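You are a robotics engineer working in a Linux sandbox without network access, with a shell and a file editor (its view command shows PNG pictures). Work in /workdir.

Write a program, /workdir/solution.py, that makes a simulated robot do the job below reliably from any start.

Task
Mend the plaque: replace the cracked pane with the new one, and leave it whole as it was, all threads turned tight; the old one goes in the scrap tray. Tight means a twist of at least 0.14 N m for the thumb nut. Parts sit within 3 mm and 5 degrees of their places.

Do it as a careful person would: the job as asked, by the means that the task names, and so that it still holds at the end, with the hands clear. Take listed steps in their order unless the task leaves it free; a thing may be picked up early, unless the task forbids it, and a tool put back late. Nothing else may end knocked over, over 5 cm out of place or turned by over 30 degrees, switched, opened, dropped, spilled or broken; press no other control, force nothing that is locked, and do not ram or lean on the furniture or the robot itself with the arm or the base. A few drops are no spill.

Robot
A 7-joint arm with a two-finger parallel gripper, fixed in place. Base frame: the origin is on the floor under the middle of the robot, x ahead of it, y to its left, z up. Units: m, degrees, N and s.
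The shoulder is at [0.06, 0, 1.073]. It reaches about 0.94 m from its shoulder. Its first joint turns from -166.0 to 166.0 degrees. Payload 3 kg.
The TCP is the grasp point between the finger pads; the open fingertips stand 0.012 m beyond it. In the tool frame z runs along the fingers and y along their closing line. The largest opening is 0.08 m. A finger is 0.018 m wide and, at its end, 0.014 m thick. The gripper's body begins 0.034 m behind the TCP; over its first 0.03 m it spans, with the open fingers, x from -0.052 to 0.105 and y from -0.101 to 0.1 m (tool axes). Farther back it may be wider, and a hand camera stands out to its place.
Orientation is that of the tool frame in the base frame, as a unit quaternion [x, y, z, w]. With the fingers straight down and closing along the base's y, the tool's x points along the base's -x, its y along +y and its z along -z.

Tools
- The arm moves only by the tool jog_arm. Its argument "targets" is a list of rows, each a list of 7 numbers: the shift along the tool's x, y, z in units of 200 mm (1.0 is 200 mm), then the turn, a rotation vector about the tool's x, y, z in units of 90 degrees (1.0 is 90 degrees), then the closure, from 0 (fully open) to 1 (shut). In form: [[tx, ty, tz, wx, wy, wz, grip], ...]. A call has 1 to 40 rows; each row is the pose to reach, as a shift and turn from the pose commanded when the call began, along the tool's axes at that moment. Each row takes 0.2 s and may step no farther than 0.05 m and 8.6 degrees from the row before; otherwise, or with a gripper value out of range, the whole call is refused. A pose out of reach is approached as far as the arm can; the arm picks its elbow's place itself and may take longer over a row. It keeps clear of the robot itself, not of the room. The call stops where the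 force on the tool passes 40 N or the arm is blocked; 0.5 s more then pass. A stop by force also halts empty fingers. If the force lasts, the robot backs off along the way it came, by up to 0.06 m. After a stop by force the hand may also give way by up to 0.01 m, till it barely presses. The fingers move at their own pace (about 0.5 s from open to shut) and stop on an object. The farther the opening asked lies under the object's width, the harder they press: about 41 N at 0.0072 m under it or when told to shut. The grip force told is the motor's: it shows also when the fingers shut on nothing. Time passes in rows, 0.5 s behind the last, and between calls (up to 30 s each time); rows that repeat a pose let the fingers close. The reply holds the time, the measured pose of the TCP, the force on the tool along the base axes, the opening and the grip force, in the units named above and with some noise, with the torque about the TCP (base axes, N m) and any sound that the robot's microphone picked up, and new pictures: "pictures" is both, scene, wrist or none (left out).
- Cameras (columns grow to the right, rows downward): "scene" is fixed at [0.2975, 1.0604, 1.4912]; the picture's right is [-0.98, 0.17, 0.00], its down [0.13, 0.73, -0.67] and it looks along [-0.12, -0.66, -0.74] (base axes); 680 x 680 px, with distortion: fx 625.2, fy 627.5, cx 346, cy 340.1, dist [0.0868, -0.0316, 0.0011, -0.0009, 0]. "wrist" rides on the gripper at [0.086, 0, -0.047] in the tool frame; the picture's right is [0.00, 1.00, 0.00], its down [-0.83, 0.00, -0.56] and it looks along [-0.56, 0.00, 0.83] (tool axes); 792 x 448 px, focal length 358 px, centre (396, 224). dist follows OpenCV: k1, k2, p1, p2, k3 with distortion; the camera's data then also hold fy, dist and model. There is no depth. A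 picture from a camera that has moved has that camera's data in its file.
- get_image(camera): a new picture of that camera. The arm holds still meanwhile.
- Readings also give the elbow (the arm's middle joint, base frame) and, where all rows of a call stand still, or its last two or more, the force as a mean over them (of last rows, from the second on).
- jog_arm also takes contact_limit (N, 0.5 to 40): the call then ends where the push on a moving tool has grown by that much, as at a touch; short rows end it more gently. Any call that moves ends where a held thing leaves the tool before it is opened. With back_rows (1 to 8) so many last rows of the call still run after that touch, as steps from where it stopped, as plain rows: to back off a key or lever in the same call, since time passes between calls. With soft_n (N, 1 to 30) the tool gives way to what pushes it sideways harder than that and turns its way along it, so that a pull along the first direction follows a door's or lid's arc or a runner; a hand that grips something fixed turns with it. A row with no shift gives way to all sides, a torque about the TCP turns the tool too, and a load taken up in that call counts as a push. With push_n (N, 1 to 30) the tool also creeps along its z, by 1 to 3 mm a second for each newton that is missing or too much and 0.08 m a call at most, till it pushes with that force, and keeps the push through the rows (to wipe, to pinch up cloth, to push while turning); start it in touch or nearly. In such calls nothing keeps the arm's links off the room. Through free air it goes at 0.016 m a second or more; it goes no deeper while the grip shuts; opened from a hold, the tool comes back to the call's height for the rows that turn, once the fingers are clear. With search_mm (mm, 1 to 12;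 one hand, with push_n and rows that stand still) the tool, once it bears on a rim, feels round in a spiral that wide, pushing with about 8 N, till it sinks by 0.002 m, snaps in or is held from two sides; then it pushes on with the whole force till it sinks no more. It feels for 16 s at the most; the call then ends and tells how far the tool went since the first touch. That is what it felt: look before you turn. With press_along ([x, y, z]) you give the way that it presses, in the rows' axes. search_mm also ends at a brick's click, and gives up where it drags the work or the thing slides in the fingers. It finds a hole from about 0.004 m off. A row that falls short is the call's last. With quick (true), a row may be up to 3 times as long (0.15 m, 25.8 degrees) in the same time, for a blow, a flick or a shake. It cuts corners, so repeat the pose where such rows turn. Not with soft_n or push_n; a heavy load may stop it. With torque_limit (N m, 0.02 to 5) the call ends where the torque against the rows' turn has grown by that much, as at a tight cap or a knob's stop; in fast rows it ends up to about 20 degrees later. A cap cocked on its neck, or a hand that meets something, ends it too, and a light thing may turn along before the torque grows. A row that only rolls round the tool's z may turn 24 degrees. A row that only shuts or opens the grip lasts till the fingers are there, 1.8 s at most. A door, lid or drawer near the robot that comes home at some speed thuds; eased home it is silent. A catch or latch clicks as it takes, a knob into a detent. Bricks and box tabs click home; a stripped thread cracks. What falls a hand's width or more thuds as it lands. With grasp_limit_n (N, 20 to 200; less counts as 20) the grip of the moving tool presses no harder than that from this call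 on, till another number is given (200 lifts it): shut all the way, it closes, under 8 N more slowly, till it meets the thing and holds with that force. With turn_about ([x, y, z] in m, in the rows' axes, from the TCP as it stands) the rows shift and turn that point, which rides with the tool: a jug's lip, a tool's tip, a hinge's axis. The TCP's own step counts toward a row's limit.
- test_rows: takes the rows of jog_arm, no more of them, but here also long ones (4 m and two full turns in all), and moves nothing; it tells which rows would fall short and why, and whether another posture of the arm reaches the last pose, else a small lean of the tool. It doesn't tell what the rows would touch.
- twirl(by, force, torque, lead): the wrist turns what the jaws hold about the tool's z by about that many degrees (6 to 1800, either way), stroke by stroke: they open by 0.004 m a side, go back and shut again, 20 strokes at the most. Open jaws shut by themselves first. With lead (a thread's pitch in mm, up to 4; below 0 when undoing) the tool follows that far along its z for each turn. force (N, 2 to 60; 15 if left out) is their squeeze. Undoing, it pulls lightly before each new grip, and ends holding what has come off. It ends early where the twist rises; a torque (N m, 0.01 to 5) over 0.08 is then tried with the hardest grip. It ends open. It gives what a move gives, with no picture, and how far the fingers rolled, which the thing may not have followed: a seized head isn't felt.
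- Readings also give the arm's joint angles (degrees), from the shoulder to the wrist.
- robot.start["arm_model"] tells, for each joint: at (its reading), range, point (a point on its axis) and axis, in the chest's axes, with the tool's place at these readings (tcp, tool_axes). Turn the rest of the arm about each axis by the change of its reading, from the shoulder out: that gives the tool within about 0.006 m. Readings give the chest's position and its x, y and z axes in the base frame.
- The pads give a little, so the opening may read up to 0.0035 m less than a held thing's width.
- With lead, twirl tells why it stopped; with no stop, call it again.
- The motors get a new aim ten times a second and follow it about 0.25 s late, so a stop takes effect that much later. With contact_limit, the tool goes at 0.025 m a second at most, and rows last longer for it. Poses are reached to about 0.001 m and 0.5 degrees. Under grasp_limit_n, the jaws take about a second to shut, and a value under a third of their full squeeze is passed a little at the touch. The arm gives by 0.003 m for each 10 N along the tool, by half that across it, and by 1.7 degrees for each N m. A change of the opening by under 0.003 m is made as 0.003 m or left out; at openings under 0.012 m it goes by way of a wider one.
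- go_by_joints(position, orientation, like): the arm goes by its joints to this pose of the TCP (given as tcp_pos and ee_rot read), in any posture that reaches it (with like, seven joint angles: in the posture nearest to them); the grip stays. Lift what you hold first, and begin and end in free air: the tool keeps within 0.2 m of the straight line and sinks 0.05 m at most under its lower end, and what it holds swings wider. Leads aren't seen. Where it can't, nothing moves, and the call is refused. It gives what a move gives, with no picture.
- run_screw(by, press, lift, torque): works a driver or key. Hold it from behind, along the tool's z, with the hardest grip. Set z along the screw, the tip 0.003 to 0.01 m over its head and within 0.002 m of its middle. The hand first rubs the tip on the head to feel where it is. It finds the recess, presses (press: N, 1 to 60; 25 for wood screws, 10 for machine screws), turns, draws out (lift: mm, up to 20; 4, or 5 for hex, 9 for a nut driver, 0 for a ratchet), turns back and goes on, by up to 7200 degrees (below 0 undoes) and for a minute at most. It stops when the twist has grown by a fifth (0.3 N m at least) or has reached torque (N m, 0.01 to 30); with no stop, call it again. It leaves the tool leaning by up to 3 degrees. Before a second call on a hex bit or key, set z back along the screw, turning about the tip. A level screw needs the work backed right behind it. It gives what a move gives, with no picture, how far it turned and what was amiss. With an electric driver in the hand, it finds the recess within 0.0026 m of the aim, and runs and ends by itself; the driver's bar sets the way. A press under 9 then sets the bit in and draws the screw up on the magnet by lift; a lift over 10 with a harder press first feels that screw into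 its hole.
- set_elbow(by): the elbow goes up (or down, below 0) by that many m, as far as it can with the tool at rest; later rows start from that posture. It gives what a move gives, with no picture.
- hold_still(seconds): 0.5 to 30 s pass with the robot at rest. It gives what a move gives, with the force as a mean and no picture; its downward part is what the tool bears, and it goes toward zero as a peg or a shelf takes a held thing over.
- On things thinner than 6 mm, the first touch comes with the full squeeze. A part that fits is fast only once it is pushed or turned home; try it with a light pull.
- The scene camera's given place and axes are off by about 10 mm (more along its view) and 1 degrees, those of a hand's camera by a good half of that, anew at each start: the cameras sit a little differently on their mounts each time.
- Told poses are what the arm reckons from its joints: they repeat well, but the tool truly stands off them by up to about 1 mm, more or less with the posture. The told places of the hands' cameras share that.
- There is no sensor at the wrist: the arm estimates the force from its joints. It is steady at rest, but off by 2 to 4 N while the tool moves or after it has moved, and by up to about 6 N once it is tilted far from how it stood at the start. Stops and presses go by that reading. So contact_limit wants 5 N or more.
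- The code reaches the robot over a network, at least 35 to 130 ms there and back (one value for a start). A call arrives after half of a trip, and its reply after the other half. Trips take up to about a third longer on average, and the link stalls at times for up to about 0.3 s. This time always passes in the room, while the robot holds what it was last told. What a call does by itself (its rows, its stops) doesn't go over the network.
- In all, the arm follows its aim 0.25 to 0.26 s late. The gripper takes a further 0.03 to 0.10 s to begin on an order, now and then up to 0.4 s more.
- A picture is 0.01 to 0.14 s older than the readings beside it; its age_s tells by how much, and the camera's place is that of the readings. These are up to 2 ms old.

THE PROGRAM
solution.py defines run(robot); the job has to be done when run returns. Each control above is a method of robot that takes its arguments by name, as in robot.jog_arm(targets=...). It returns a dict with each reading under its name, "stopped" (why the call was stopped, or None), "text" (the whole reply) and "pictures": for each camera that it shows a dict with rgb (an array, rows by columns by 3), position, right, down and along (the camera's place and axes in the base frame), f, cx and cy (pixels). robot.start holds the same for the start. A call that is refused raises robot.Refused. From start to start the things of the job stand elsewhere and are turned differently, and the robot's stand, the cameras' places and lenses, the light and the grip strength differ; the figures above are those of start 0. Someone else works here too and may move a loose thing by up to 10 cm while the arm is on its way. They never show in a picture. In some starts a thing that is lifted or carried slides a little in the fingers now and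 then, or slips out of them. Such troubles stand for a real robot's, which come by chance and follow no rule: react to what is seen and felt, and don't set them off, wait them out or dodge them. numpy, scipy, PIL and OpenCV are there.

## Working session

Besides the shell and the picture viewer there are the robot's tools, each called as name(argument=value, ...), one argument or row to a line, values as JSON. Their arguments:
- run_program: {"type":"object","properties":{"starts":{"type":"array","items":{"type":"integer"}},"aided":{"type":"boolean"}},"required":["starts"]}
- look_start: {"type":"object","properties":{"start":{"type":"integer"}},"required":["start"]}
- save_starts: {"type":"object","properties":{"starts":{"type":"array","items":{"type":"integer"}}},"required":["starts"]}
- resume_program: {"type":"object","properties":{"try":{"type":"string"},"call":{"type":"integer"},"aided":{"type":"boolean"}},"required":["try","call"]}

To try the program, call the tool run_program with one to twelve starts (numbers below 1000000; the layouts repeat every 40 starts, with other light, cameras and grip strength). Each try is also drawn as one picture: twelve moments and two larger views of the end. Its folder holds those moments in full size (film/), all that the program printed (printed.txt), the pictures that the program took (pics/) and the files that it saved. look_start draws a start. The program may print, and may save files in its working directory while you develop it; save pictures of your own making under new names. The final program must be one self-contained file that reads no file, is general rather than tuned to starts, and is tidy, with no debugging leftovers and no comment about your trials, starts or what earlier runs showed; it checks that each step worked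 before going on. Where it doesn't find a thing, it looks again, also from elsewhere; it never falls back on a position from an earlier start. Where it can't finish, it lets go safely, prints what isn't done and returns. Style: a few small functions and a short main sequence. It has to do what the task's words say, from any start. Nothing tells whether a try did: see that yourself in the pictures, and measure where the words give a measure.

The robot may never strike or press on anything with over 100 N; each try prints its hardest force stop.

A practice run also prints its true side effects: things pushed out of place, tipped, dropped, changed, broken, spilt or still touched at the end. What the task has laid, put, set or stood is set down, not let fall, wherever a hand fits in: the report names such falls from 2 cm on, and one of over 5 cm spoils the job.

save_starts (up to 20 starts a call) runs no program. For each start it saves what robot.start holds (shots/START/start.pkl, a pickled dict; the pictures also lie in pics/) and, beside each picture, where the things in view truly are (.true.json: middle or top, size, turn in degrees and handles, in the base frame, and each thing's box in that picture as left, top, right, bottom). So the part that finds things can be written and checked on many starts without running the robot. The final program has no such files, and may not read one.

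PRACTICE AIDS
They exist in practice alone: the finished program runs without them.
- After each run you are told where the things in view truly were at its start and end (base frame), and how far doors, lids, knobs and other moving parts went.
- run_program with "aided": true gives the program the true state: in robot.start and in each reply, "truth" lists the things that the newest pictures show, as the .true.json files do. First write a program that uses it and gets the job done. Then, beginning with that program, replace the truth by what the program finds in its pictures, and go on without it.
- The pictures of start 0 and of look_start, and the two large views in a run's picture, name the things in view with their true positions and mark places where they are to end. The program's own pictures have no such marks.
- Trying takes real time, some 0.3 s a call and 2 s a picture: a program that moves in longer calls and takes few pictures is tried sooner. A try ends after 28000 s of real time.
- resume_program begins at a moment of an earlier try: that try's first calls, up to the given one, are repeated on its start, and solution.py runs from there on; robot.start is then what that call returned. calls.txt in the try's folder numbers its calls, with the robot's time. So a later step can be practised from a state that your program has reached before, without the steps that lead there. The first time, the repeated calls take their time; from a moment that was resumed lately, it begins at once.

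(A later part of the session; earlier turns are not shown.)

run_program(
  starts=[1,2,3,4,6,8,9,10,11,12,14,15],
  aided=true,
)

```text
start 1: the program ran to its end; ended at 839 s after 205 calls; force stops 0; side effects: none; picture: runs/018_start1/film.png
truly, at the start (base frame, m): new pane middle [0.261, 0.742, 0.752], turned -45.0 degrees; thumb nut middle [0.319, 0.586, 0.765], turned -45.0 degrees; thumb nut middle [0.387, 0.518, 0.765], turned -45.0 degrees; thumb nut middle [0.452, 0.65, 0.765], turned -45.0 degrees; cracked pane middle [0.403, 0.601, 0.756], turned -45.0 degrees; scrap top [0.605, 0.442, 0.724], turned -38.0 degrees; arched plaque middle [0.403, 0.601, 0.742], turned -45.0 degrees
truly, at the end (base frame, m): new pane middle [0.404, 0.602, 0.756], turned -45.0 degrees; thumb nut middle [0.32, 0.587, 0.765], turned -13.0 degrees; thumb nut middle [0.387, 0.518, 0.765], turned -12.0 degrees; thumb nut middle [0.452, 0.65, 0.765], turned -3.0 degrees; cracked pane middle [0.618, 0.46, 0.726], turned -38.0 degrees; scrap top [0.608, 0.446, 0.724], turned -38.0 degrees; arched plaque middle [0.403, 0.602, 0.742], turned -45.0 degrees; scrap tray middle [0.608, 0.446, 0.733], turned -38.0 degrees; large picture frame middle [0.71, 0.711, 0.727], turned 138.0 degrees; grey frame glass middle [0.71, 0.711, 0.727], turned 138.0 degrees; spotted backing board middle [0.71, 0.711, 0.724], turned 138.0 degrees; silver pickup picture middle [0.488, 0.947, 0.72], its own corners [[0.328, 0.94, 0.72], [0.453, 0.79, 0.72], [0.649, 0.954, 0.72], [0.523, 1.104, 0.72]], 100% lying open; purple brochure page middle [0.511, 0.953, 0.72], its own corners [[0.472, 0.781, 0.72], [0.685, 0.977, 0.72], [0.55, 1.124, 0.72], [0.336, 0.928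, 0.721]], 100% lying open; black pickup picture middle [0.522, 0.957, 0.721], its own corners [[0.491, 0.778, 0.72], [0.701, 0.988, 0.72], [0.553, 1.136, 0.72], [0.343, 0.926, 0.721]], 100% lying open

start 2: the program ran to its end; ended at 820 s after 205 calls; force stops 0; side effects: none; picture: runs/018_start2/film.png
truly, at the start (base frame, m): new pane middle [0.297, 0.707, 0.752], turned -45.0 degrees; thumb nut middle [0.355, 0.55, 0.765], turned -45.0 degrees; thumb nut middle [0.423, 0.482, 0.765], turned -45.0 degrees; thumb nut middle [0.487, 0.614, 0.765], turned -45.0 degrees; cracked pane middle [0.438, 0.566, 0.756], turned -45.0 degrees; scrap top [0.608, 0.396, 0.724], turned -45.0 degrees; arched plaque middle [0.438, 0.566, 0.742], turned -45.0 degrees
truly, at the end (base frame, m): new pane middle [0.439, 0.566, 0.756], turned -45.0 degrees; thumb nut middle [0.354, 0.55, 0.765], turned -8.0 degrees; thumb nut middle [0.422, 0.482, 0.765], turned -10.0 degrees; thumb nut middle [0.487, 0.614, 0.765], turned -12.0 degrees; cracked pane middle [0.624, 0.411, 0.726], turned -45.0 degrees; scrap top [0.612, 0.4, 0.724], turned -45.0 degrees; arched plaque middle [0.438, 0.565, 0.742], turned -45.0 degrees; scrap tray middle [0.612, 0.4, 0.733], turned -45.0 degrees; large picture frame middle [0.746, 0.675, 0.727], turned 138.0 degrees; grey frame glass middle [0.746, 0.675, 0.727], turned 138.0 degrees; spotted backing board middle [0.746, 0.675, 0.724], turned 138.0 degrees; silver pickup picture middle [0.524, 0.911, 0.72], its own corners [[0.364, 0.904, 0.72], [0.489, 0.755, 0.72], [0.684, 0.919, 0.72], [0.559, 1.068, 0.72]], 100% lying open; purple brochure page middle [0.547, 0.917, 0.72], its own corners [[0.507, 0.745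, 0.72], [0.721, 0.941, 0.72], [0.586, 1.089, 0.72], [0.372, 0.893, 0.721]], 100% lying open; black pickup picture middle [0.558, 0.921, 0.721], its own corners [[0.527, 0.742, 0.72], [0.737, 0.952, 0.72], [0.589, 1.101, 0.72], [0.379, 0.891, 0.721]], 100% lying open

start 3: the program ran to its end; ended at 810 s after 193 calls; force stops 1, the hardest at 54 N; side effects: none; picture: runs/018_start3/film.png
truly, at the start (base frame, m): new pane middle [0.297, 0.707, 0.752], turned -45.0 degrees; thumb nut middle [0.355, 0.55, 0.765], turned -45.0 degrees; thumb nut middle [0.423, 0.482, 0.765], turned -45.0 degrees; thumb nut middle [0.487, 0.615, 0.765], turned -45.0 degrees; cracked pane middle [0.438, 0.566, 0.756], turned -45.0 degrees; scrap top [0.628, 0.389, 0.724], turned -36.0 degrees; scrap tray middle [0.628, 0.389, 0.733], turned -36.0 degrees; brass hanger middle [0.776, 0.161, 0.735], turned -45.0 degrees; wall bumper middle [0.793, 0.212, 0.735], turned -45.0 degrees; wall bumper middle [0.827, 0.178, 0.735], turned -45.0 degrees; wall bumper middle [0.827, 0.246, 0.735], turned -45.0 degrees
truly, at the end (base frame, m): new pane middle [0.439, 0.566, 0.756], turned -46.0 degrees; thumb nut middle [0.355, 0.551, 0.765], turned -11.0 degrees; thumb nut middle [0.422, 0.483, 0.765], turned -9.0 degrees; thumb nut middle [0.562, 0.527, 0.727], turned -100.0 degrees; cracked pane middle [0.642, 0.407, 0.726], turned -36.0 degrees; arched plaque middle [0.439, 0.566, 0.742], turned -46.0 degrees; scrap tray middle [0.631, 0.393, 0.733], turned -36.0 degrees; large picture frame middle [0.746, 0.676, 0.727], turned 138.0 degrees; grey frame glass middle [0.746, 0.676, 0.727], turned 138.0 degrees; spotted backing board middle [0.746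, 0.676, 0.724], turned 138.0 degrees; silver pickup picture middle [0.524, 0.912, 0.72], its own corners [[0.363, 0.904, 0.72], [0.489, 0.755, 0.72], [0.684, 0.919, 0.72], [0.559, 1.068, 0.72]], 100% lying open; purple brochure page middle [0.546, 0.917, 0.72], its own corners [[0.507, 0.746, 0.72], [0.721, 0.942, 0.72], [0.586, 1.089, 0.72], [0.372, 0.893, 0.721]], 100% lying open; black pickup picture middle [0.558, 0.922, 0.721], its own corners [[0.527, 0.742, 0.72], [0.737, 0.952, 0.72], [0.588, 1.101, 0.72], [0.378, 0.891, 0.721]], 100% lying open
TROUBLE the force on the tool passed its limit at 54 N (the readings are from after the stop); the commanded pose is now the measured one

start 4: the program ran to its end; ended at 8 s after 5 calls; force stops 0; side effects: none; picture: runs/018_start4/film.png
truly, at the start (base frame, m): new pane middle [0.12, 0.742, 0.752], turned -45.0 degrees; thumb nut middle [0.178, 0.586, 0.765], turned -45.0 degrees; thumb nut middle [0.246, 0.518, 0.765], turned -45.0 degrees; thumb nut middle [0.31, 0.65, 0.765], turned -45.0 degrees; cracked pane middle [0.261, 0.601, 0.756], turned -45.0 degrees; scrap top [0.431, 0.432, 0.724], turned -45.0 degrees
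truly, at the end (base frame, m): new pane middle [0.12, 0.742, 0.752], turned -45.0 degrees; thumb nut middle [0.178, 0.586, 0.765], turned -45.0 degrees; thumb nut middle [0.246, 0.518, 0.765], turned -45.0 degrees; thumb nut middle [0.31, 0.65, 0.765], turned -45.0 degrees; cracked pane middle [0.261, 0.601, 0.756], turned -45.0 degrees; scrap top [0.431, 0.432, 0.724], turned -45.0 degrees; arched plaque middle [0.261, 0.601, 0.742], turned -45.0 degrees
^^^^^^^^^^^^
  File "solution.py", line 228, in follow
    raise Trouble(stop or "a pose is out of reach")
<run_path>.Trouble: a pose is out of reach

start 6: the program ran to its end; ended at 388 s after 108 calls; force stops 1, the hardest at 40 N; side effects: none; picture: runs/018_start6/film.png
truly, at the start (base frame, m): new pane middle [0.226, 0.778, 0.752], turned -45.0 degrees; thumb nut middle [0.284, 0.621, 0.765], turned -45.0 degrees; thumb nut middle [0.352, 0.553, 0.765], turned -45.0 degrees; thumb nut middle [0.416, 0.685, 0.765], turned -45.0 degrees; cracked pane middle [0.368, 0.636, 0.756], turned -45.0 degrees; scrap top [0.538, 0.469, 0.724], turned -45.0 degrees; arched plaque middle [0.368, 0.636, 0.742], turned -45.0 degrees; scrap tray middle [0.538, 0.469, 0.733], turned -45.0 degrees
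truly, at the end (base frame, m): new pane middle [0.226, 0.778, 0.752], turned -45.0 degrees; thumb nut middle [0.451, 0.556, 0.727], turned -105.0 degrees; thumb nut middle [0.408, 0.513, 0.727], turned -103.0 degrees; thumb nut middle [0.492, 0.599, 0.727], turned -103.0 degrees; cracked pane middle [0.556, 0.484, 0.726], turned -45.0 degrees; scrap top [0.542, 0.473, 0.724], turned -45.0 degrees; arched plaque middle [0.368, 0.637, 0.742], turned -45.0 degrees; scrap tray middle [0.542, 0.473, 0.733], turned -45.0 degrees; large picture frame middle [0.675, 0.746, 0.727], turned 138.0 degrees; grey frame glass middle [0.675, 0.746, 0.727], turned 138.0 degrees; spotted backing board middle [0.675, 0.746, 0.724], turned 138.0 degrees; silver pickup picture middle [0.453, 0.982, 0.72], its own corners [[0.293, 0.975, 0.72], [0.418, 0.826, 0.72], [0.614, 0.989, 0.72], [0.488, 1.139, 0.72]], 100% lying open; purple brochure page middle [0.476, 0.988, 0.72], its own corners [[0.437, 0.816, 0.72], [0.65, 1.012, 0.72], [0.515, 1.16, 0.72], [0.301, 0.964, 0.721]], 100% lying open; black pickup picture middle [0.487, 0.992, 0.721], its own corners [[0.456, 0.813, 0.72], [0.666, 1.023, 0.72], [0.518, 1.171, 0.72], [0.308, 0.961, 0.721]], 100% lying open
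TROUBLE stopped in row 6: the force on the tool passed its limit at 40 N (the readings are from after the stop); the commanded pose is now the measured one

start 8: the program ran to its end; ended at 790 s after 205 calls; force stops 0; side effects: none; picture: runs/018_start8/film.png
truly, at the start (base frame, m): new pane middle [0.191, 0.742, 0.752], turned -45.0 degrees; thumb nut middle [0.249, 0.586, 0.765], turned -45.0 degrees; thumb nut middle [0.317, 0.518, 0.765], turned -45.0 degrees; thumb nut middle [0.381, 0.65, 0.765], turned -45.0 degrees; cracked pane middle [0.332, 0.601, 0.756], turned -45.0 degrees; scrap top [0.502, 0.432, 0.724], turned -45.0 degrees
truly, at the end (base frame, m): new pane middle [0.332, 0.601, 0.756], turned -46.0 degrees; thumb nut middle [0.248, 0.586, 0.765], turned -11.0 degrees; thumb nut middle [0.316, 0.518, 0.765], turned -10.0 degrees; thumb nut middle [0.381, 0.649, 0.765], turned -6.0 degrees; cracked pane middle [0.519, 0.447, 0.726], turned -45.0 degrees; scrap top [0.506, 0.436, 0.724], turned -45.0 degrees; arched plaque middle [0.332, 0.601, 0.742], turned -45.0 degrees; scrap tray middle [0.506, 0.436, 0.733], turned -45.0 degrees; large picture frame middle [0.64, 0.711, 0.727], turned 138.0 degrees; grey frame glass middle [0.64, 0.711, 0.727], turned 138.0 degrees; spotted backing board middle [0.64, 0.711, 0.724], turned 138.0 degrees; silver pickup picture middle [0.418, 0.947, 0.72], its own corners [[0.257, 0.94, 0.72], [0.383, 0.79, 0.72], [0.578, 0.954, 0.72], [0.452, 1.104, 0.72]], 100% lying open; purple brochure page middle [0.44, 0.953, 0.72], its own corners [[0.401, 0.781, 0.72], [0.615, 0.977, 0.72], [0.479, 1.124, 0.72], [0.266, 0.928, 0.721]], 100% lying open; black pickup picture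 middle [0.451, 0.957, 0.721], its own corners [[0.421, 0.778, 0.72], [0.631, 0.988, 0.72], [0.482, 1.136, 0.72], [0.272, 0.926, 0.721]], 100% lying open

start 9: the program ran to its end; ended at 796 s after 205 calls; force stops 0; side effects: none; picture: runs/018_start9/film.png
truly, at the start (base frame, m): new pane middle [0.261, 0.742, 0.752], turned -45.0 degrees; thumb nut middle [0.319, 0.586, 0.765], turned -45.0 degrees; thumb nut middle [0.387, 0.518, 0.765], turned -45.0 degrees; thumb nut middle [0.452, 0.65, 0.765], turned -45.0 degrees; cracked pane middle [0.403, 0.601, 0.756], turned -45.0 degrees; scrap top [0.573, 0.432, 0.724], turned -45.0 degrees; arched plaque middle [0.403, 0.601, 0.742], turned -45.0 degrees
truly, at the end (base frame, m): new pane middle [0.405, 0.601, 0.756], turned -45.0 degrees; thumb nut middle [0.32, 0.586, 0.765], turned -12.0 degrees; thumb nut middle [0.388, 0.518, 0.765], turned -11.0 degrees; thumb nut middle [0.453, 0.65, 0.765], turned -13.0 degrees; cracked pane middle [0.589, 0.448, 0.726], turned -45.0 degrees; scrap top [0.577, 0.436, 0.724], turned -45.0 degrees; arched plaque middle [0.404, 0.601, 0.742], turned -45.0 degrees; scrap tray middle [0.577, 0.436, 0.733], turned -45.0 degrees; large picture frame middle [0.71, 0.711, 0.727], turned 138.0 degrees; grey frame glass middle [0.71, 0.711, 0.727], turned 138.0 degrees; spotted backing board middle [0.71, 0.711, 0.724], turned 138.0 degrees; silver pickup picture middle [0.488, 0.947, 0.72], its own corners [[0.328, 0.94, 0.72], [0.453, 0.79, 0.72], [0.649, 0.954, 0.72], [0.523, 1.104, 0.72]], 100% lying open; purple brochure page middle [0.511, 0.953, 0.72], its own corners [[0.472, 0.781, 0.72], [0.685, 0.977, 0.72], [0.55, 1.124, 0.72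], [0.336, 0.928, 0.721]], 100% lying open; black pickup picture middle [0.522, 0.957, 0.721], its own corners [[0.491, 0.778, 0.72], [0.701, 0.988, 0.72], [0.553, 1.136, 0.72], [0.343, 0.926, 0.721]], 100% lying open

start 10: the program ran to its end; ended at 810 s after 205 calls; force stops 0; side effects: none; picture: runs/018_start10/film.png
truly, at the start (base frame, m): new pane middle [0.191, 0.672, 0.752], turned -45.0 degrees; thumb nut middle [0.249, 0.515, 0.765], turned -45.0 degrees; thumb nut middle [0.317, 0.447, 0.765], turned -45.0 degrees; thumb nut middle [0.381, 0.579, 0.765], turned -45.0 degrees; cracked pane middle [0.332, 0.53, 0.756], turned -45.0 degrees; scrap top [0.502, 0.361, 0.724], turned -45.0 degrees; arched plaque middle [0.332, 0.53, 0.742], turned -45.0 degrees; scrap tray middle [0.502, 0.361, 0.733], turned -45.0 degrees
truly, at the end (base frame, m): new pane middle [0.333, 0.53, 0.756], turned -45.0 degrees; thumb nut middle [0.249, 0.515, 0.765], turned -12.0 degrees; thumb nut middle [0.317, 0.447, 0.765], turned -7.0 degrees; thumb nut middle [0.382, 0.579, 0.765], turned -8.0 degrees; cracked pane middle [0.518, 0.376, 0.726], turned -44.0 degrees; scrap top [0.505, 0.365, 0.724], turned -45.0 degrees; arched plaque middle [0.333, 0.53, 0.742], turned -45.0 degrees; scrap tray middle [0.505, 0.365, 0.733], turned -45.0 degrees; large picture frame middle [0.64, 0.64, 0.727], turned 138.0 degrees; grey frame glass middle [0.64, 0.64, 0.727], turned 138.0 degrees; spotted backing board middle [0.64, 0.64, 0.724], turned 138.0 degrees; silver pickup picture middle [0.418, 0.876, 0.72], its own corners [[0.257, 0.869, 0.72], [0.383, 0.72, 0.72], [0.578, 0.884, 0.72], [0.452, 1.033, 0.72]], 100% lying open; purple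 brochure page middle [0.44, 0.882, 0.72], its own corners [[0.401, 0.71, 0.72], [0.615, 0.906, 0.72], [0.479, 1.054, 0.72], [0.266, 0.858, 0.721]], 100% lying open; black pickup picture middle [0.451, 0.886, 0.721], its own corners [[0.421, 0.707, 0.72], [0.631, 0.917, 0.72], [0.482, 1.065, 0.72], [0.272, 0.855, 0.721]], 100% lying open

start 11: the program ran to its end; ended at 855 s after 216 calls; force stops 0; side effects: none; picture: runs/018_start11/film.png
truly, at the start (base frame, m): new pane middle [0.155, 0.778, 0.752], turned -45.0 degrees; thumb nut middle [0.213, 0.621, 0.765], turned -45.0 degrees; thumb nut middle [0.281, 0.553, 0.765], turned -45.0 degrees; thumb nut middle [0.346, 0.685, 0.765], turned -45.0 degrees; cracked pane middle [0.297, 0.636, 0.756], turned -45.0 degrees; scrap top [0.467, 0.467, 0.724], turned -45.0 degrees; brass hanger middle [0.634, 0.231, 0.735], turned -45.0 degrees; wall bumper middle [0.651, 0.282, 0.735], turned -45.0 degrees; wall bumper middle [0.685, 0.248, 0.735], turned -45.0 degrees; wall bumper middle [0.685, 0.316, 0.735], turned -45.0 degrees; near left steel tab middle [0.74, 0.09, 0.746], turned to 100.0 degrees (shut 0.0, open 100.0); wall bumper middle [0.719, 0.282, 0.735], turned -45.0 degrees; left steel tab middle [0.758, 0.168, 0.746], turned to 100.0 degrees (shut 0.0, open 100.0); scrap tray middle [0.467, 0.467, 0.733], turned -45.0 degrees; far left steel tab middle [0.836, 0.186, 0.746], turned to 100.0 degrees (shut 0.0, open 100.0); blue frame middle [0.824, 0.103, 0.731], turned -45.0 degrees
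truly, at the end (base frame, m): new pane middle [0.297, 0.637, 0.756], turned -46.0 degrees; thumb nut middle [0.214, 0.622, 0.765], turned -14.0 degrees; thumb nut middle [0.281, 0.553, 0.765], turned -10.0 degrees; thumb nut middle [0.347, 0.685, 0.765], turned -11.0 degrees; cracked pane middle [0.483, 0.482, 0.726], turned -45.0 degrees; scrap top [0.47, 0.471, 0.724], turned -45.0 degrees; arched plaque middle [0.297, 0.636, 0.742], turned -46.0 degrees; scrap tray middle [0.47, 0.471, 0.733], turned -45.0 degrees; large picture frame middle [0.604, 0.746, 0.727], turned 138.0 degrees; grey frame glass middle [0.604, 0.746, 0.727], turned 138.0 degrees; spotted backing board middle [0.604, 0.746, 0.724], turned 138.0 degrees; silver pickup picture middle [0.382, 0.982, 0.72], its own corners [[0.222, 0.975, 0.72], [0.347, 0.826, 0.72], [0.542, 0.99, 0.72], [0.417, 1.139, 0.72]], 100% lying open; purple brochure page middle [0.405, 0.988, 0.72], its own corners [[0.366, 0.816, 0.72], [0.579, 1.012, 0.72], [0.444, 1.16, 0.72], [0.23, 0.964, 0.721]], 100% lying open; black pickup picture middle [0.416, 0.992, 0.721], its own corners [[0.385, 0.813, 0.72], [0.595, 1.023, 0.72], [0.447, 1.171, 0.72], [0.237, 0.961, 0.721]], 100% lying open
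truly, parts that move: near left steel tab turns from 0 (shut) to 100 (open) degrees: 100 at the start, 100 to 100 on the way, 100 at the end; left steel tab turns from 0 (shut) to 100 (open) degrees: 100 at the start, 100 to 100 on the way, 100 at the end; far left steel tab turns from 0 (shut) to 100 (open) degrees: 100 at the start, 100 to 100 on the way, 100 at the end

start 12: the program ran to its end; ended at 726 s after 205 calls; force stops 0; side effects: none; picture: runs/018_start12/film.png
truly, at the start (base frame, m): new pane middle [0.332, 0.672, 0.752], turned -45.0 degrees; thumb nut middle [0.39, 0.515, 0.765], turned -45.0 degrees; thumb nut middle [0.458, 0.447, 0.765], turned -45.0 degrees; thumb nut middle [0.522, 0.579, 0.765], turned -45.0 degrees; cracked pane middle [0.473, 0.53, 0.756], turned -45.0 degrees; scrap top [0.643, 0.361, 0.724], turned -45.0 degrees; arched plaque middle [0.474, 0.531, 0.742], turned -45.0 degrees
truly, at the end (base frame, m): new pane middle [0.475, 0.53, 0.756], turned -45.0 degrees; thumb nut middle [0.39, 0.515, 0.765], turned -18.0 degrees; thumb nut middle [0.458, 0.447, 0.765], turned -22.0 degrees; thumb nut middle [0.679, 0.537, 0.727], turned -140.0 degrees; cracked pane middle [0.661, 0.376, 0.726], turned -45.0 degrees; scrap top [0.647, 0.365, 0.724], turned -45.0 degrees; arched plaque middle [0.474, 0.53, 0.742], turned -45.0 degrees; scrap tray middle [0.647, 0.365, 0.733], turned -45.0 degrees; large picture frame middle [0.781, 0.64, 0.727], turned 138.0 degrees; grey frame glass middle [0.781, 0.64, 0.727], turned 138.0 degrees; spotted backing board middle [0.781, 0.64, 0.724], turned 138.0 degrees; silver pickup picture middle [0.559, 0.876, 0.72], its own corners [[0.399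, 0.869, 0.72], [0.524, 0.72, 0.72], [0.719, 0.884, 0.72], [0.594, 1.033, 0.72]], 100% lying open; purple brochure page middle [0.582, 0.882, 0.72], its own corners [[0.542, 0.71, 0.72], [0.756, 0.906, 0.72], [0.621, 1.054, 0.72], [0.407, 0.858, 0.721]], 100% lying open; black pickup picture middle [0.593, 0.886, 0.721], its own corners [[0.562, 0.707, 0.72], [0.772, 0.917, 0.72], [0.624, 1.065, 0.72], [0.414, 0.855, 0.721]], 100% lying open
TROUBLE the hand met nothing

start 14: the program ran to its end; ended at 884 s after 217 calls; force stops 0; side effects: none; picture: runs/018_start14/film.png
truly, at the start (base frame, m): new pane middle [0.297, 0.778, 0.752], turned -45.0 degrees; thumb nut middle [0.355, 0.621, 0.765], turned -45.0 degrees; thumb nut middle [0.423, 0.553, 0.765], turned -45.0 degrees; thumb nut middle [0.487, 0.685, 0.765], turned -45.0 degrees; cracked pane middle [0.438, 0.636, 0.756], turned -45.0 degrees; scrap top [0.608, 0.467, 0.724], turned -45.0 degrees; arched plaque middle [0.438, 0.636, 0.742], turned -45.0 degrees
truly, at the end (base frame, m): new pane middle [0.438, 0.636, 0.756], turned -46.0 degrees; thumb nut middle [0.355, 0.621, 0.765], turned -8.0 degrees; thumb nut middle [0.422, 0.553, 0.765], turned -15.0 degrees; thumb nut middle [0.488, 0.684, 0.765], turned 1.0 degrees; cracked pane middle [0.625, 0.483, 0.726], turned -45.0 degrees; scrap top [0.612, 0.471, 0.724], turned -45.0 degrees; arched plaque middle [0.438, 0.636, 0.742], turned -45.0 degrees; scrap tray middle [0.612, 0.471, 0.733], turned -45.0 degrees; large picture frame middle [0.746, 0.746, 0.727], turned 138.0 degrees; grey frame glass middle [0.746, 0.746, 0.727], turned 138.0 degrees; spotted backing board middle [0.746, 0.746, 0.724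], turned 138.0 degrees; silver pickup picture middle [0.524, 0.982, 0.72], its own corners [[0.364, 0.975, 0.72], [0.489, 0.826, 0.72], [0.684, 0.989, 0.72], [0.559, 1.139, 0.72]], 100% lying open; purple brochure page middle [0.547, 0.988, 0.72], its own corners [[0.507, 0.816, 0.72], [0.721, 1.012, 0.72], [0.586, 1.16, 0.72], [0.372, 0.964, 0.721]], 100% lying open; black pickup picture middle [0.558, 0.992, 0.721], its own corners [[0.527, 0.813, 0.72], [0.737, 1.023, 0.72], [0.589, 1.171, 0.72], [0.379, 0.961, 0.721]], 100% lying open

start 15: the program ran to its end; ended at 724 s after 205 calls; force stops 0; side effects: none; picture: runs/018_start15/film.png
truly, at the start (base frame, m): new pane middle [0.226, 0.778, 0.752], turned -45.0 degrees; thumb nut middle [0.284, 0.621, 0.765], turned -45.0 degrees; thumb nut middle [0.352, 0.553, 0.765], turned -45.0 degrees; thumb nut middle [0.416, 0.685, 0.765], turned -45.0 degrees; cracked pane middle [0.367, 0.636, 0.756], turned -45.0 degrees; scrap top [0.537, 0.467, 0.724], turned -45.0 degrees; brass hanger middle [0.705, 0.232, 0.735], turned -45.0 degrees; wall bumper middle [0.722, 0.282, 0.735], turned -45.0 degrees; wall bumper middle [0.756, 0.248, 0.735], turned -45.0 degrees; scrap tray middle [0.537, 0.467, 0.733], turned -45.0 degrees; wall bumper middle [0.756, 0.316, 0.735], turned -45.0 degrees; wall bumper middle [0.79, 0.282, 0.735], turned -45.0 degrees
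truly, at the end (base frame, m): new pane middle [0.367, 0.636, 0.756], turned -45.0 degrees; thumb nut middle [0.284, 0.621, 0.765], turned -4.0 degrees; thumb nut middle [0.352, 0.553, 0.765], turned -11.0 degrees; thumb nut middle [0.467, 0.589, 0.727], turned -101.0 degrees; cracked pane middle [0.553, 0.483, 0.726], turned -45.0 degrees; arched plaque middle [0.367, 0.636, 0.742], turned -45.0 degrees; scrap tray middle [0.541, 0.471, 0.733], turned -45.0 degrees; large picture frame middle [0.675, 0.746, 0.727], turned 138.0 degrees; grey frame glass middle [0.675, 0.746, 0.727], turned 138.0 degrees; spotted backing board middle [0.675, 0.746, 0.724], turned 138.0 degrees; silver pickup picture middle [0.453, 0.982, 0.72], its own corners [[0.293, 0.975, 0.72], [0.418, 0.826, 0.72], [0.613, 0.99, 0.72], [0.488, 1.139, 0.72]], 100% lying open; purple brochure page middle [0.475, 0.988, 0.72], its own corners [[0.436, 0.816, 0.72], [0.65, 1.012, 0.72], [0.515, 1.16, 0.72], [0.301, 0.964, 0.721]], 100% lying open; black pickup picture middle [0.487, 0.992, 0.721], its own corners [[0.456, 0.813, 0.72], [0.666, 1.023, 0.72], [0.517, 1.172, 0.72], [0.308, 0.961, 0.721]], 100% lying open
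TROUBLE the hand met nothing
```

```bash
cd /workdir && ls && cat mk.sh && for f in src/a_head.py src/b_see.py src/c_arm.py; do echo "#### $f"; cat $f; done
```

```text
__pycache__
dev
lg.sh
mk.sh
mont.py
pics
runs
shots
show.py
solution.py
src
start0
cd /workdir; cat src/a_head.py src/b_see.py src/c_arm.py src/d_job.py "$@" src/z_dev.py > solution.py; python3 -m py_compile solution.py; date
#### src/a_head.py
"""Mend the plaque: undo its three thumb nuts, change the pane, do the nuts up again.

Poses are 4 x 4 matrices in the base frame. A thing's own frame lies on the bench under its middle;
for the plaque and the panes, y points to the arch's tip, away from the robot. Units: m and degrees.
"""
import cv2
import numpy as np
from scipy.ndimage import gaussian_filter
from scipy.optimize import least_squares
from scipy.spatial.transform import Rotation

BENCH_HEIGHT = 0.72
# Heights over the bench.
PHOTO_Z, SEAT_Z, STUD_Z, BLOCK_Z, TRAY_FLOOR_Z, TRAY_RIM_Z = 0.012, 0.034, 0.0445, 0.030, 0.004, 0.026
PANE_WIDTH, PANE_LENGTH, PANE_THICK = 0.130, 0.175, 0.004
NUT_WIDTH, NUT_HEIGHT, PITCH = 0.022, 0.015, 0.001
STUDS = ((0.0, 0.0695), (0.048, -0.0705), (-0.048, -0.0705))


class Trouble(Exception):
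    """A step did not work."""


# ---------------------------------------------------------------- geometry

def shift(x=0.0, y=0.0, z=0.0):
    pose = np.eye(4)
    pose[:3, 3] = x, y, z
    return pose


def turn(x=0.0, y=0.0, z=0.0):
    pose = np.eye(4)
    pose[:3, :3] = Rotation.from_rotvec([x, y, z], degrees=True).as_matrix()
    return pose


def rotvec(pose):
    return Rotation.from_matrix(pose[:3, :3]).as_rotvec(degrees=True)


def between(a, b):
    """Pose b in the frame of pose a."""
    return np.linalg.solve(a, b)


def apply(pose, points):
    return np.asarray(points) @ pose[:3, :3].T + pose[:3, 3]

#### src/b_see.py

# ---------------------------------------------------------------- seeing

def outline(corners, z, spacing=0.001):
    """A level polygon as (points, unit normals, height), with x + iy for x, y."""
    points, normals = [], []
    for a, b in zip(corners, np.roll(corners, -1)):
        count = max(1, round(abs(b - a) / spacing))
        points += list(a + (b - a) * (np.arange(count) + 0.5) / count)
        normals += [-1j * (b - a) / abs(b - a)] * count
    return np.array(points), np.array(normals), z


def box(width, length, z, y=0.0):
    return outline(np.array([1, -1, -1, 1]) * width / 2 + 1j * (np.array([1, 1, -1, -1]) * length / 2 + y), z)


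def arch(z):
    bow = 0.5j * (PANE_LENGTH - PANE_WIDTH) + PANE_WIDTH / 2 * np.exp(1j * np.linspace(0, np.pi, 41))
    return outline(np.r_[bow, np.array([-0.5, 0.5]) * PANE_WIDTH - 0.5j * PANE_LENGTH], z)


def rings(width, z, middles=((0, 0),)):
    spokes = np.exp(2j * np.pi * np.arange(48) / 48)
    return np.concatenate([complex(*m) + spokes * width / 2 for m in middles]), np.tile(spokes, len(middles)), z


def pane_shape(z):
    return [line for face in (z, z + PANE_THICK) for line in (arch(face), rings(0.008, face, STUDS))]


BORDER = box(0.093, 0.105, PHOTO_Z, y=-0.0028)
PHOTO = [box(0.096, 0.108, PHOTO_Z, y=-0.0028), box(0.090, 0.102, PHOTO_Z, y=-0.0028)]
PLAQUE = PHOTO + [arch(PHOTO_Z), box(0.154, 0.199, PHOTO_Z)]
TRAY = [box(0.170, 0.215, TRAY_RIM_Z)]


class View:
    """A picture and the pose of its camera; mount corrects the told pose."""

    def __init__(self, picture, mount=np.eye(4), rows=None):
        self.rgb = picture["rgb"][:rows].astype(np.float32)
        self.focus = np.array([picture["f"], picture.get("fy", picture["f"])])
        self.middle = np.array([picture["cx"], picture["cy"]])
        self.bend = picture.get("dist", [0, 0])[:2]
        self.told = np.eye(4)
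        self.told[:3] = np.array([picture[key] for key in ("right", "down", "along", "position")]).T
        self.pose = self.told @ mount

    def rays(self, points):
        local = apply(np.linalg.inv(self.pose), points)
        return local / np.maximum(local[..., 2:], 1e-3)

    def colours(self, points):
        """The colours at a grid of points, NaN outside the picture."""
        flat = self.rays(points)[..., :2]
        r2 = np.minimum((flat ** 2).sum(-1, keepdims=True), 1.0)
        pixels = self.middle + self.focus * flat * (1 + self.bend[0] * r2 + self.bend[1] * r2 ** 2)
        return cv2.remap(self.rgb, pixels.clip(-9, 9999).astype(np.float32), None, cv2.INTER_LINEAR,
                         borderValue=(np.nan,) * 3)

    def plan(self, frame, z, cells, cell):
        """The level plane at height z of a frame, seen from straight above."""
        x, y = np.meshgrid(*[np.arange(-cells, cells + 1) * cell] * 2)
        return self.colours(apply(frame, np.dstack([x, y, np.full_like(x, z)])))


def edges(plan, faint=0.012):
    """Edge directions as complex numbers of doubled angle, of length 1 for a clear edge."""
    dy, dx = np.gradient(cv2.GaussianBlur(np.log(plan + 20), (5, 5), 1.0), axis=(0, 1))
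    field = np.nan_to_num(((dx + 1j * dy) ** 2).mean(-1))
    return field / (abs(field) + faint ** 2)


def pairs(field):
    return np.dstack([field.real, field.imag]).astype(np.float32)


def match(views, shape, guess, reach, yaws, cell):
    """The pose within reach of the guess where the shape's outlines best meet edges, and its score (0 to 1)."""
    size = int(max(abs(points).max() for points, _, _ in shape) / cell) + 2
    span = int(reach / cell)
    fields = {z: pairs(np.mean([edges(view.plan(guess, z, size + span, cell)) for view in views], 0))
              for z in {z for _, _, z in shape}}
    best = (-1.0, guess)
    for yaw in yaws:
        spin = np.exp(1j * np.radians(yaw))
        stamps = {z: np.zeros((2 * size + 1,) * 2, complex) for z in fields}
        for points, normals, z in shape:
            at = np.round(points * spin / cell) + size * (1 + 1j)
            np.add.at(stamps[z], (at.imag.astype(int), at.real.astype(int)), (normals * spin) ** 2)
        scores = sum(cv2.matchTemplate(fields[z], pairs(stamps[z]), cv2.TM_CCORR) for z in fields)
        _, score, _, (col, row) = cv2.minMaxLoc(scores)
        if score > best[0]:
            best = (score, guess @ shift((col - span) * cell, (row - span) * cell) @ turn(z=yaw))
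    return best[1], best[0] / sum(len(points) for points, _, _ in shape)


def border_sightings(view, plaque, reach):
    """Rays to the middle of the photo's white border, each with the point and normal that it stands for."""
    points, normals, z = BORDER

    def lifted(flat):
        return apply(plaque, np.stack([flat.real, flat.imag, np.full(flat.shape, z)], -1))

    across = np.arange(-reach - 0.0015, reach + 0.0015, 0.0001)
    green = view.colours(lifted(points[:, None] + normals[:, None] * across))[..., 1]
    rise = np.tanh(60 * gaussian_filter(np.log(green + 20), (2, 4), order=(0, 1)))
    stripe = rise[:, :-30] - rise[:, 30:]
    seen = np.isfinite(stripe).all(1)
    return view.rays(lifted(points + normals * across[15 + stripe.argmax(1)]))[seen], points[seen], normals[seen]


def fit_photo(views, guess, mount=None):
    """The plaque's pose, the camera's mount (fitted too, unless given) and the share of the border that fits."""
    def unpack(x):
        return guess @ shift(*x[:2] / 1e3) @ turn(z=x[2]), shift(*x[3:6] / 1e3) @ turn(*x[6:]) if mount is None else mount

    def misses_mm(x):
        plaque, fix = unpack(x)
        misses = []
        for view, (rays, points, normals) in zip(views, sightings):
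            camera = between(plaque, view.told @ fix)
            ways = rays @ camera[:3, :3].T
            hits = camera[:3, 3] + ways * (PHOTO_Z - camera[2, 3]) / ways[:, 2:]
            misses.append(((hits[:, 0] + 1j * hits[:, 1] - points) / normals).real * 1e3)
        return np.concatenate(misses)

    frames = [match([view], PHOTO, guess, 0.025, range(-4, 5, 2), 0.001)[0] for view in views]
    x = np.zeros(9 if mount is None else 3)
    for reach in (0.007, 0.003, 0.0015):
        sightings = [border_sightings(view, frame, reach) for view, frame in zip(views, frames)]
        if sum(len(rays) for rays, _, _ in sightings) < 150 * len(views):
            raise Trouble("the plaque is not in view")
        x = least_squares(misses_mm, x, loss="soft_l1" if reach > 0.005 else "cauchy", f_scale=200 * reach).x
        plaque, fix = unpack(x)
        frames = [plaque] * len(views)
        for view in views:
            view.pose = view.told @ fix
    return plaque, fix, np.mean(abs(misses_mm(x)) < 0.5)

#### src/c_arm.py

# ---------------------------------------------------------------- the arm

class Arm:
    """The robot, moved by absolute poses of its tool."""

    def __init__(self, robot):
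        self.robot = robot
        self.mount = np.eye(4)
        self.gap = min(robot.start["finger_gap"], 0.08)
        self.shoulder = np.add(robot.start["chest position"], robot.start["arm_model"]["point"][0])
        self.take(robot.start)

    def take(self, reply):
        self.reply = reply
        self.pose = shift(*reply["tcp_pos"]) @ turn(*Rotation.from_quat(reply["ee_rot"]).as_rotvec(degrees=True))
        self.aim = self.pose
        return reply["stopped"] or ""

    def follow(self, waypoints, step=0.04, swing=8.0, **options):
        """Jog through (pose, gap) pairs. Tells whether a limit given in the options ended the way."""
        rows, last = [], self.aim
        for pose, gap in waypoints:
            way = between(last, pose)
            count = 1 + int(max(np.linalg.norm(way[:3, 3]) / step, np.linalg.norm(rotvec(way)) / swing))
            rows += [(last @ shift(*way[:3, 3] * k / count) @ turn(*rotvec(way) * k / count), gap)
                     for k in range(1, count + 1)]
            last = pose
        for first in range(0, len(rows), 40):
            part = rows[first:first + 40]
            ways = [(between(self.aim, pose), gap) for pose, gap in part]
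            targets = [np.r_[way[:3, 3] / 0.2, rotvec(way) / 90, 1 - gap / 0.08].round(6).tolist() for way, gap in ways]
            stop = self.take(self.robot.jog_arm(targets=targets, **options))
            self.gap = part[-1][1]
            if "asked" in stop:
                return True
            if stop or "out of reach" in self.reply["text"]:
                raise Trouble(stop or "a pose is out of reach")
            self.aim = part[-1][0]
        return False

    def move(self, *poses, **options):
        return self.follow([(pose, self.gap) for pose in poses], **options)

    def grip(self, gap):
        self.follow([(self.aim, gap)] * 2)
        return self.reply["finger_gap"]

    def rise(self, by):
        self.move(shift(z=by) @ self.aim, step=0.015)

    def touch(self, depth, force=6):
        """Sink until something is met, and return the height of the tool over the bench."""
        start = self.aim
        if not self.move(shift(z=-depth) @ start, step=0.002, contact_limit=force):
            raise Trouble("the hand met nothing")
        self.aim = shift(z=self.pose[2, 3] - start[2, 3]) @ start
        return self.pose[2, 3] - BENCH_HEIGHT

    def travel(self, pose, like):
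        """Go by the joints; where no way is found, first get clear of the robot's own body."""
        for _ in range(2):
            try:
                stop = self.take(self.robot.go_by_joints(
                    position=pose[:3, 3].tolist(), orientation=Rotation.from_matrix(pose[:3, :3]).as_quat().tolist(),
                    like=[float(angle) for angle in like]))
            except self.robot.Refused:
                out = self.aim[:2, 3] - self.shoulder[:2]
                self.move(shift(*out * (0.55 / np.linalg.norm(out) - 1), 0.02) @ self.aim)
                continue
            if stop:
                raise Trouble(stop)
            self.aim = pose
            return
        self.move(pose)

    def upright(self, point, roll):
        """The pose with the fingers down at a point, leaning only where the reach asks it, and its joint angles."""
        x, y, z = point - self.shoulder
        for lean in np.radians(np.arange(0, 30, 0.25)):
            wrist = complex(np.hypot(x, y), z) + complex(-0.088, 0.207) * np.exp(1j * lean)
            if abs(wrist) < 0.713:
                break
        else:
            raise Trouble("a place is out of reach")
        upper, fore, span = 0.3266, 0.3928, abs(wrist)
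        bow = np.degrees(np.arccos((upper ** 2 + span ** 2 - fore ** 2) / (2 * upper * span)))
        shoulder = 75.4 - np.angle(wrist, deg=True) - bow
        elbow = 206.8 - np.degrees(np.arccos((upper ** 2 + fore ** 2 - span ** 2) / (2 * upper * fore)))
        heading, lean = np.degrees([np.arctan2(y, x), lean])
        pose = shift(*point) @ turn(z=heading) @ turn(y=180 - lean) @ turn(z=roll)
        return pose, [heading, shoulder, 0, elbow, 0, 180 + lean - shoulder - elbow, roll]

    def look(self, point, rolls):
        """Pictures of the hand's camera from one point, with the wrist at each of the rolls."""
        views = []
        for roll in rolls:
            self.travel(*self.upright(point, roll))
            views.append(View(self.robot.get_image(camera="wrist")["pictures"]["wrist"], self.mount, rows=345))
        return views
```

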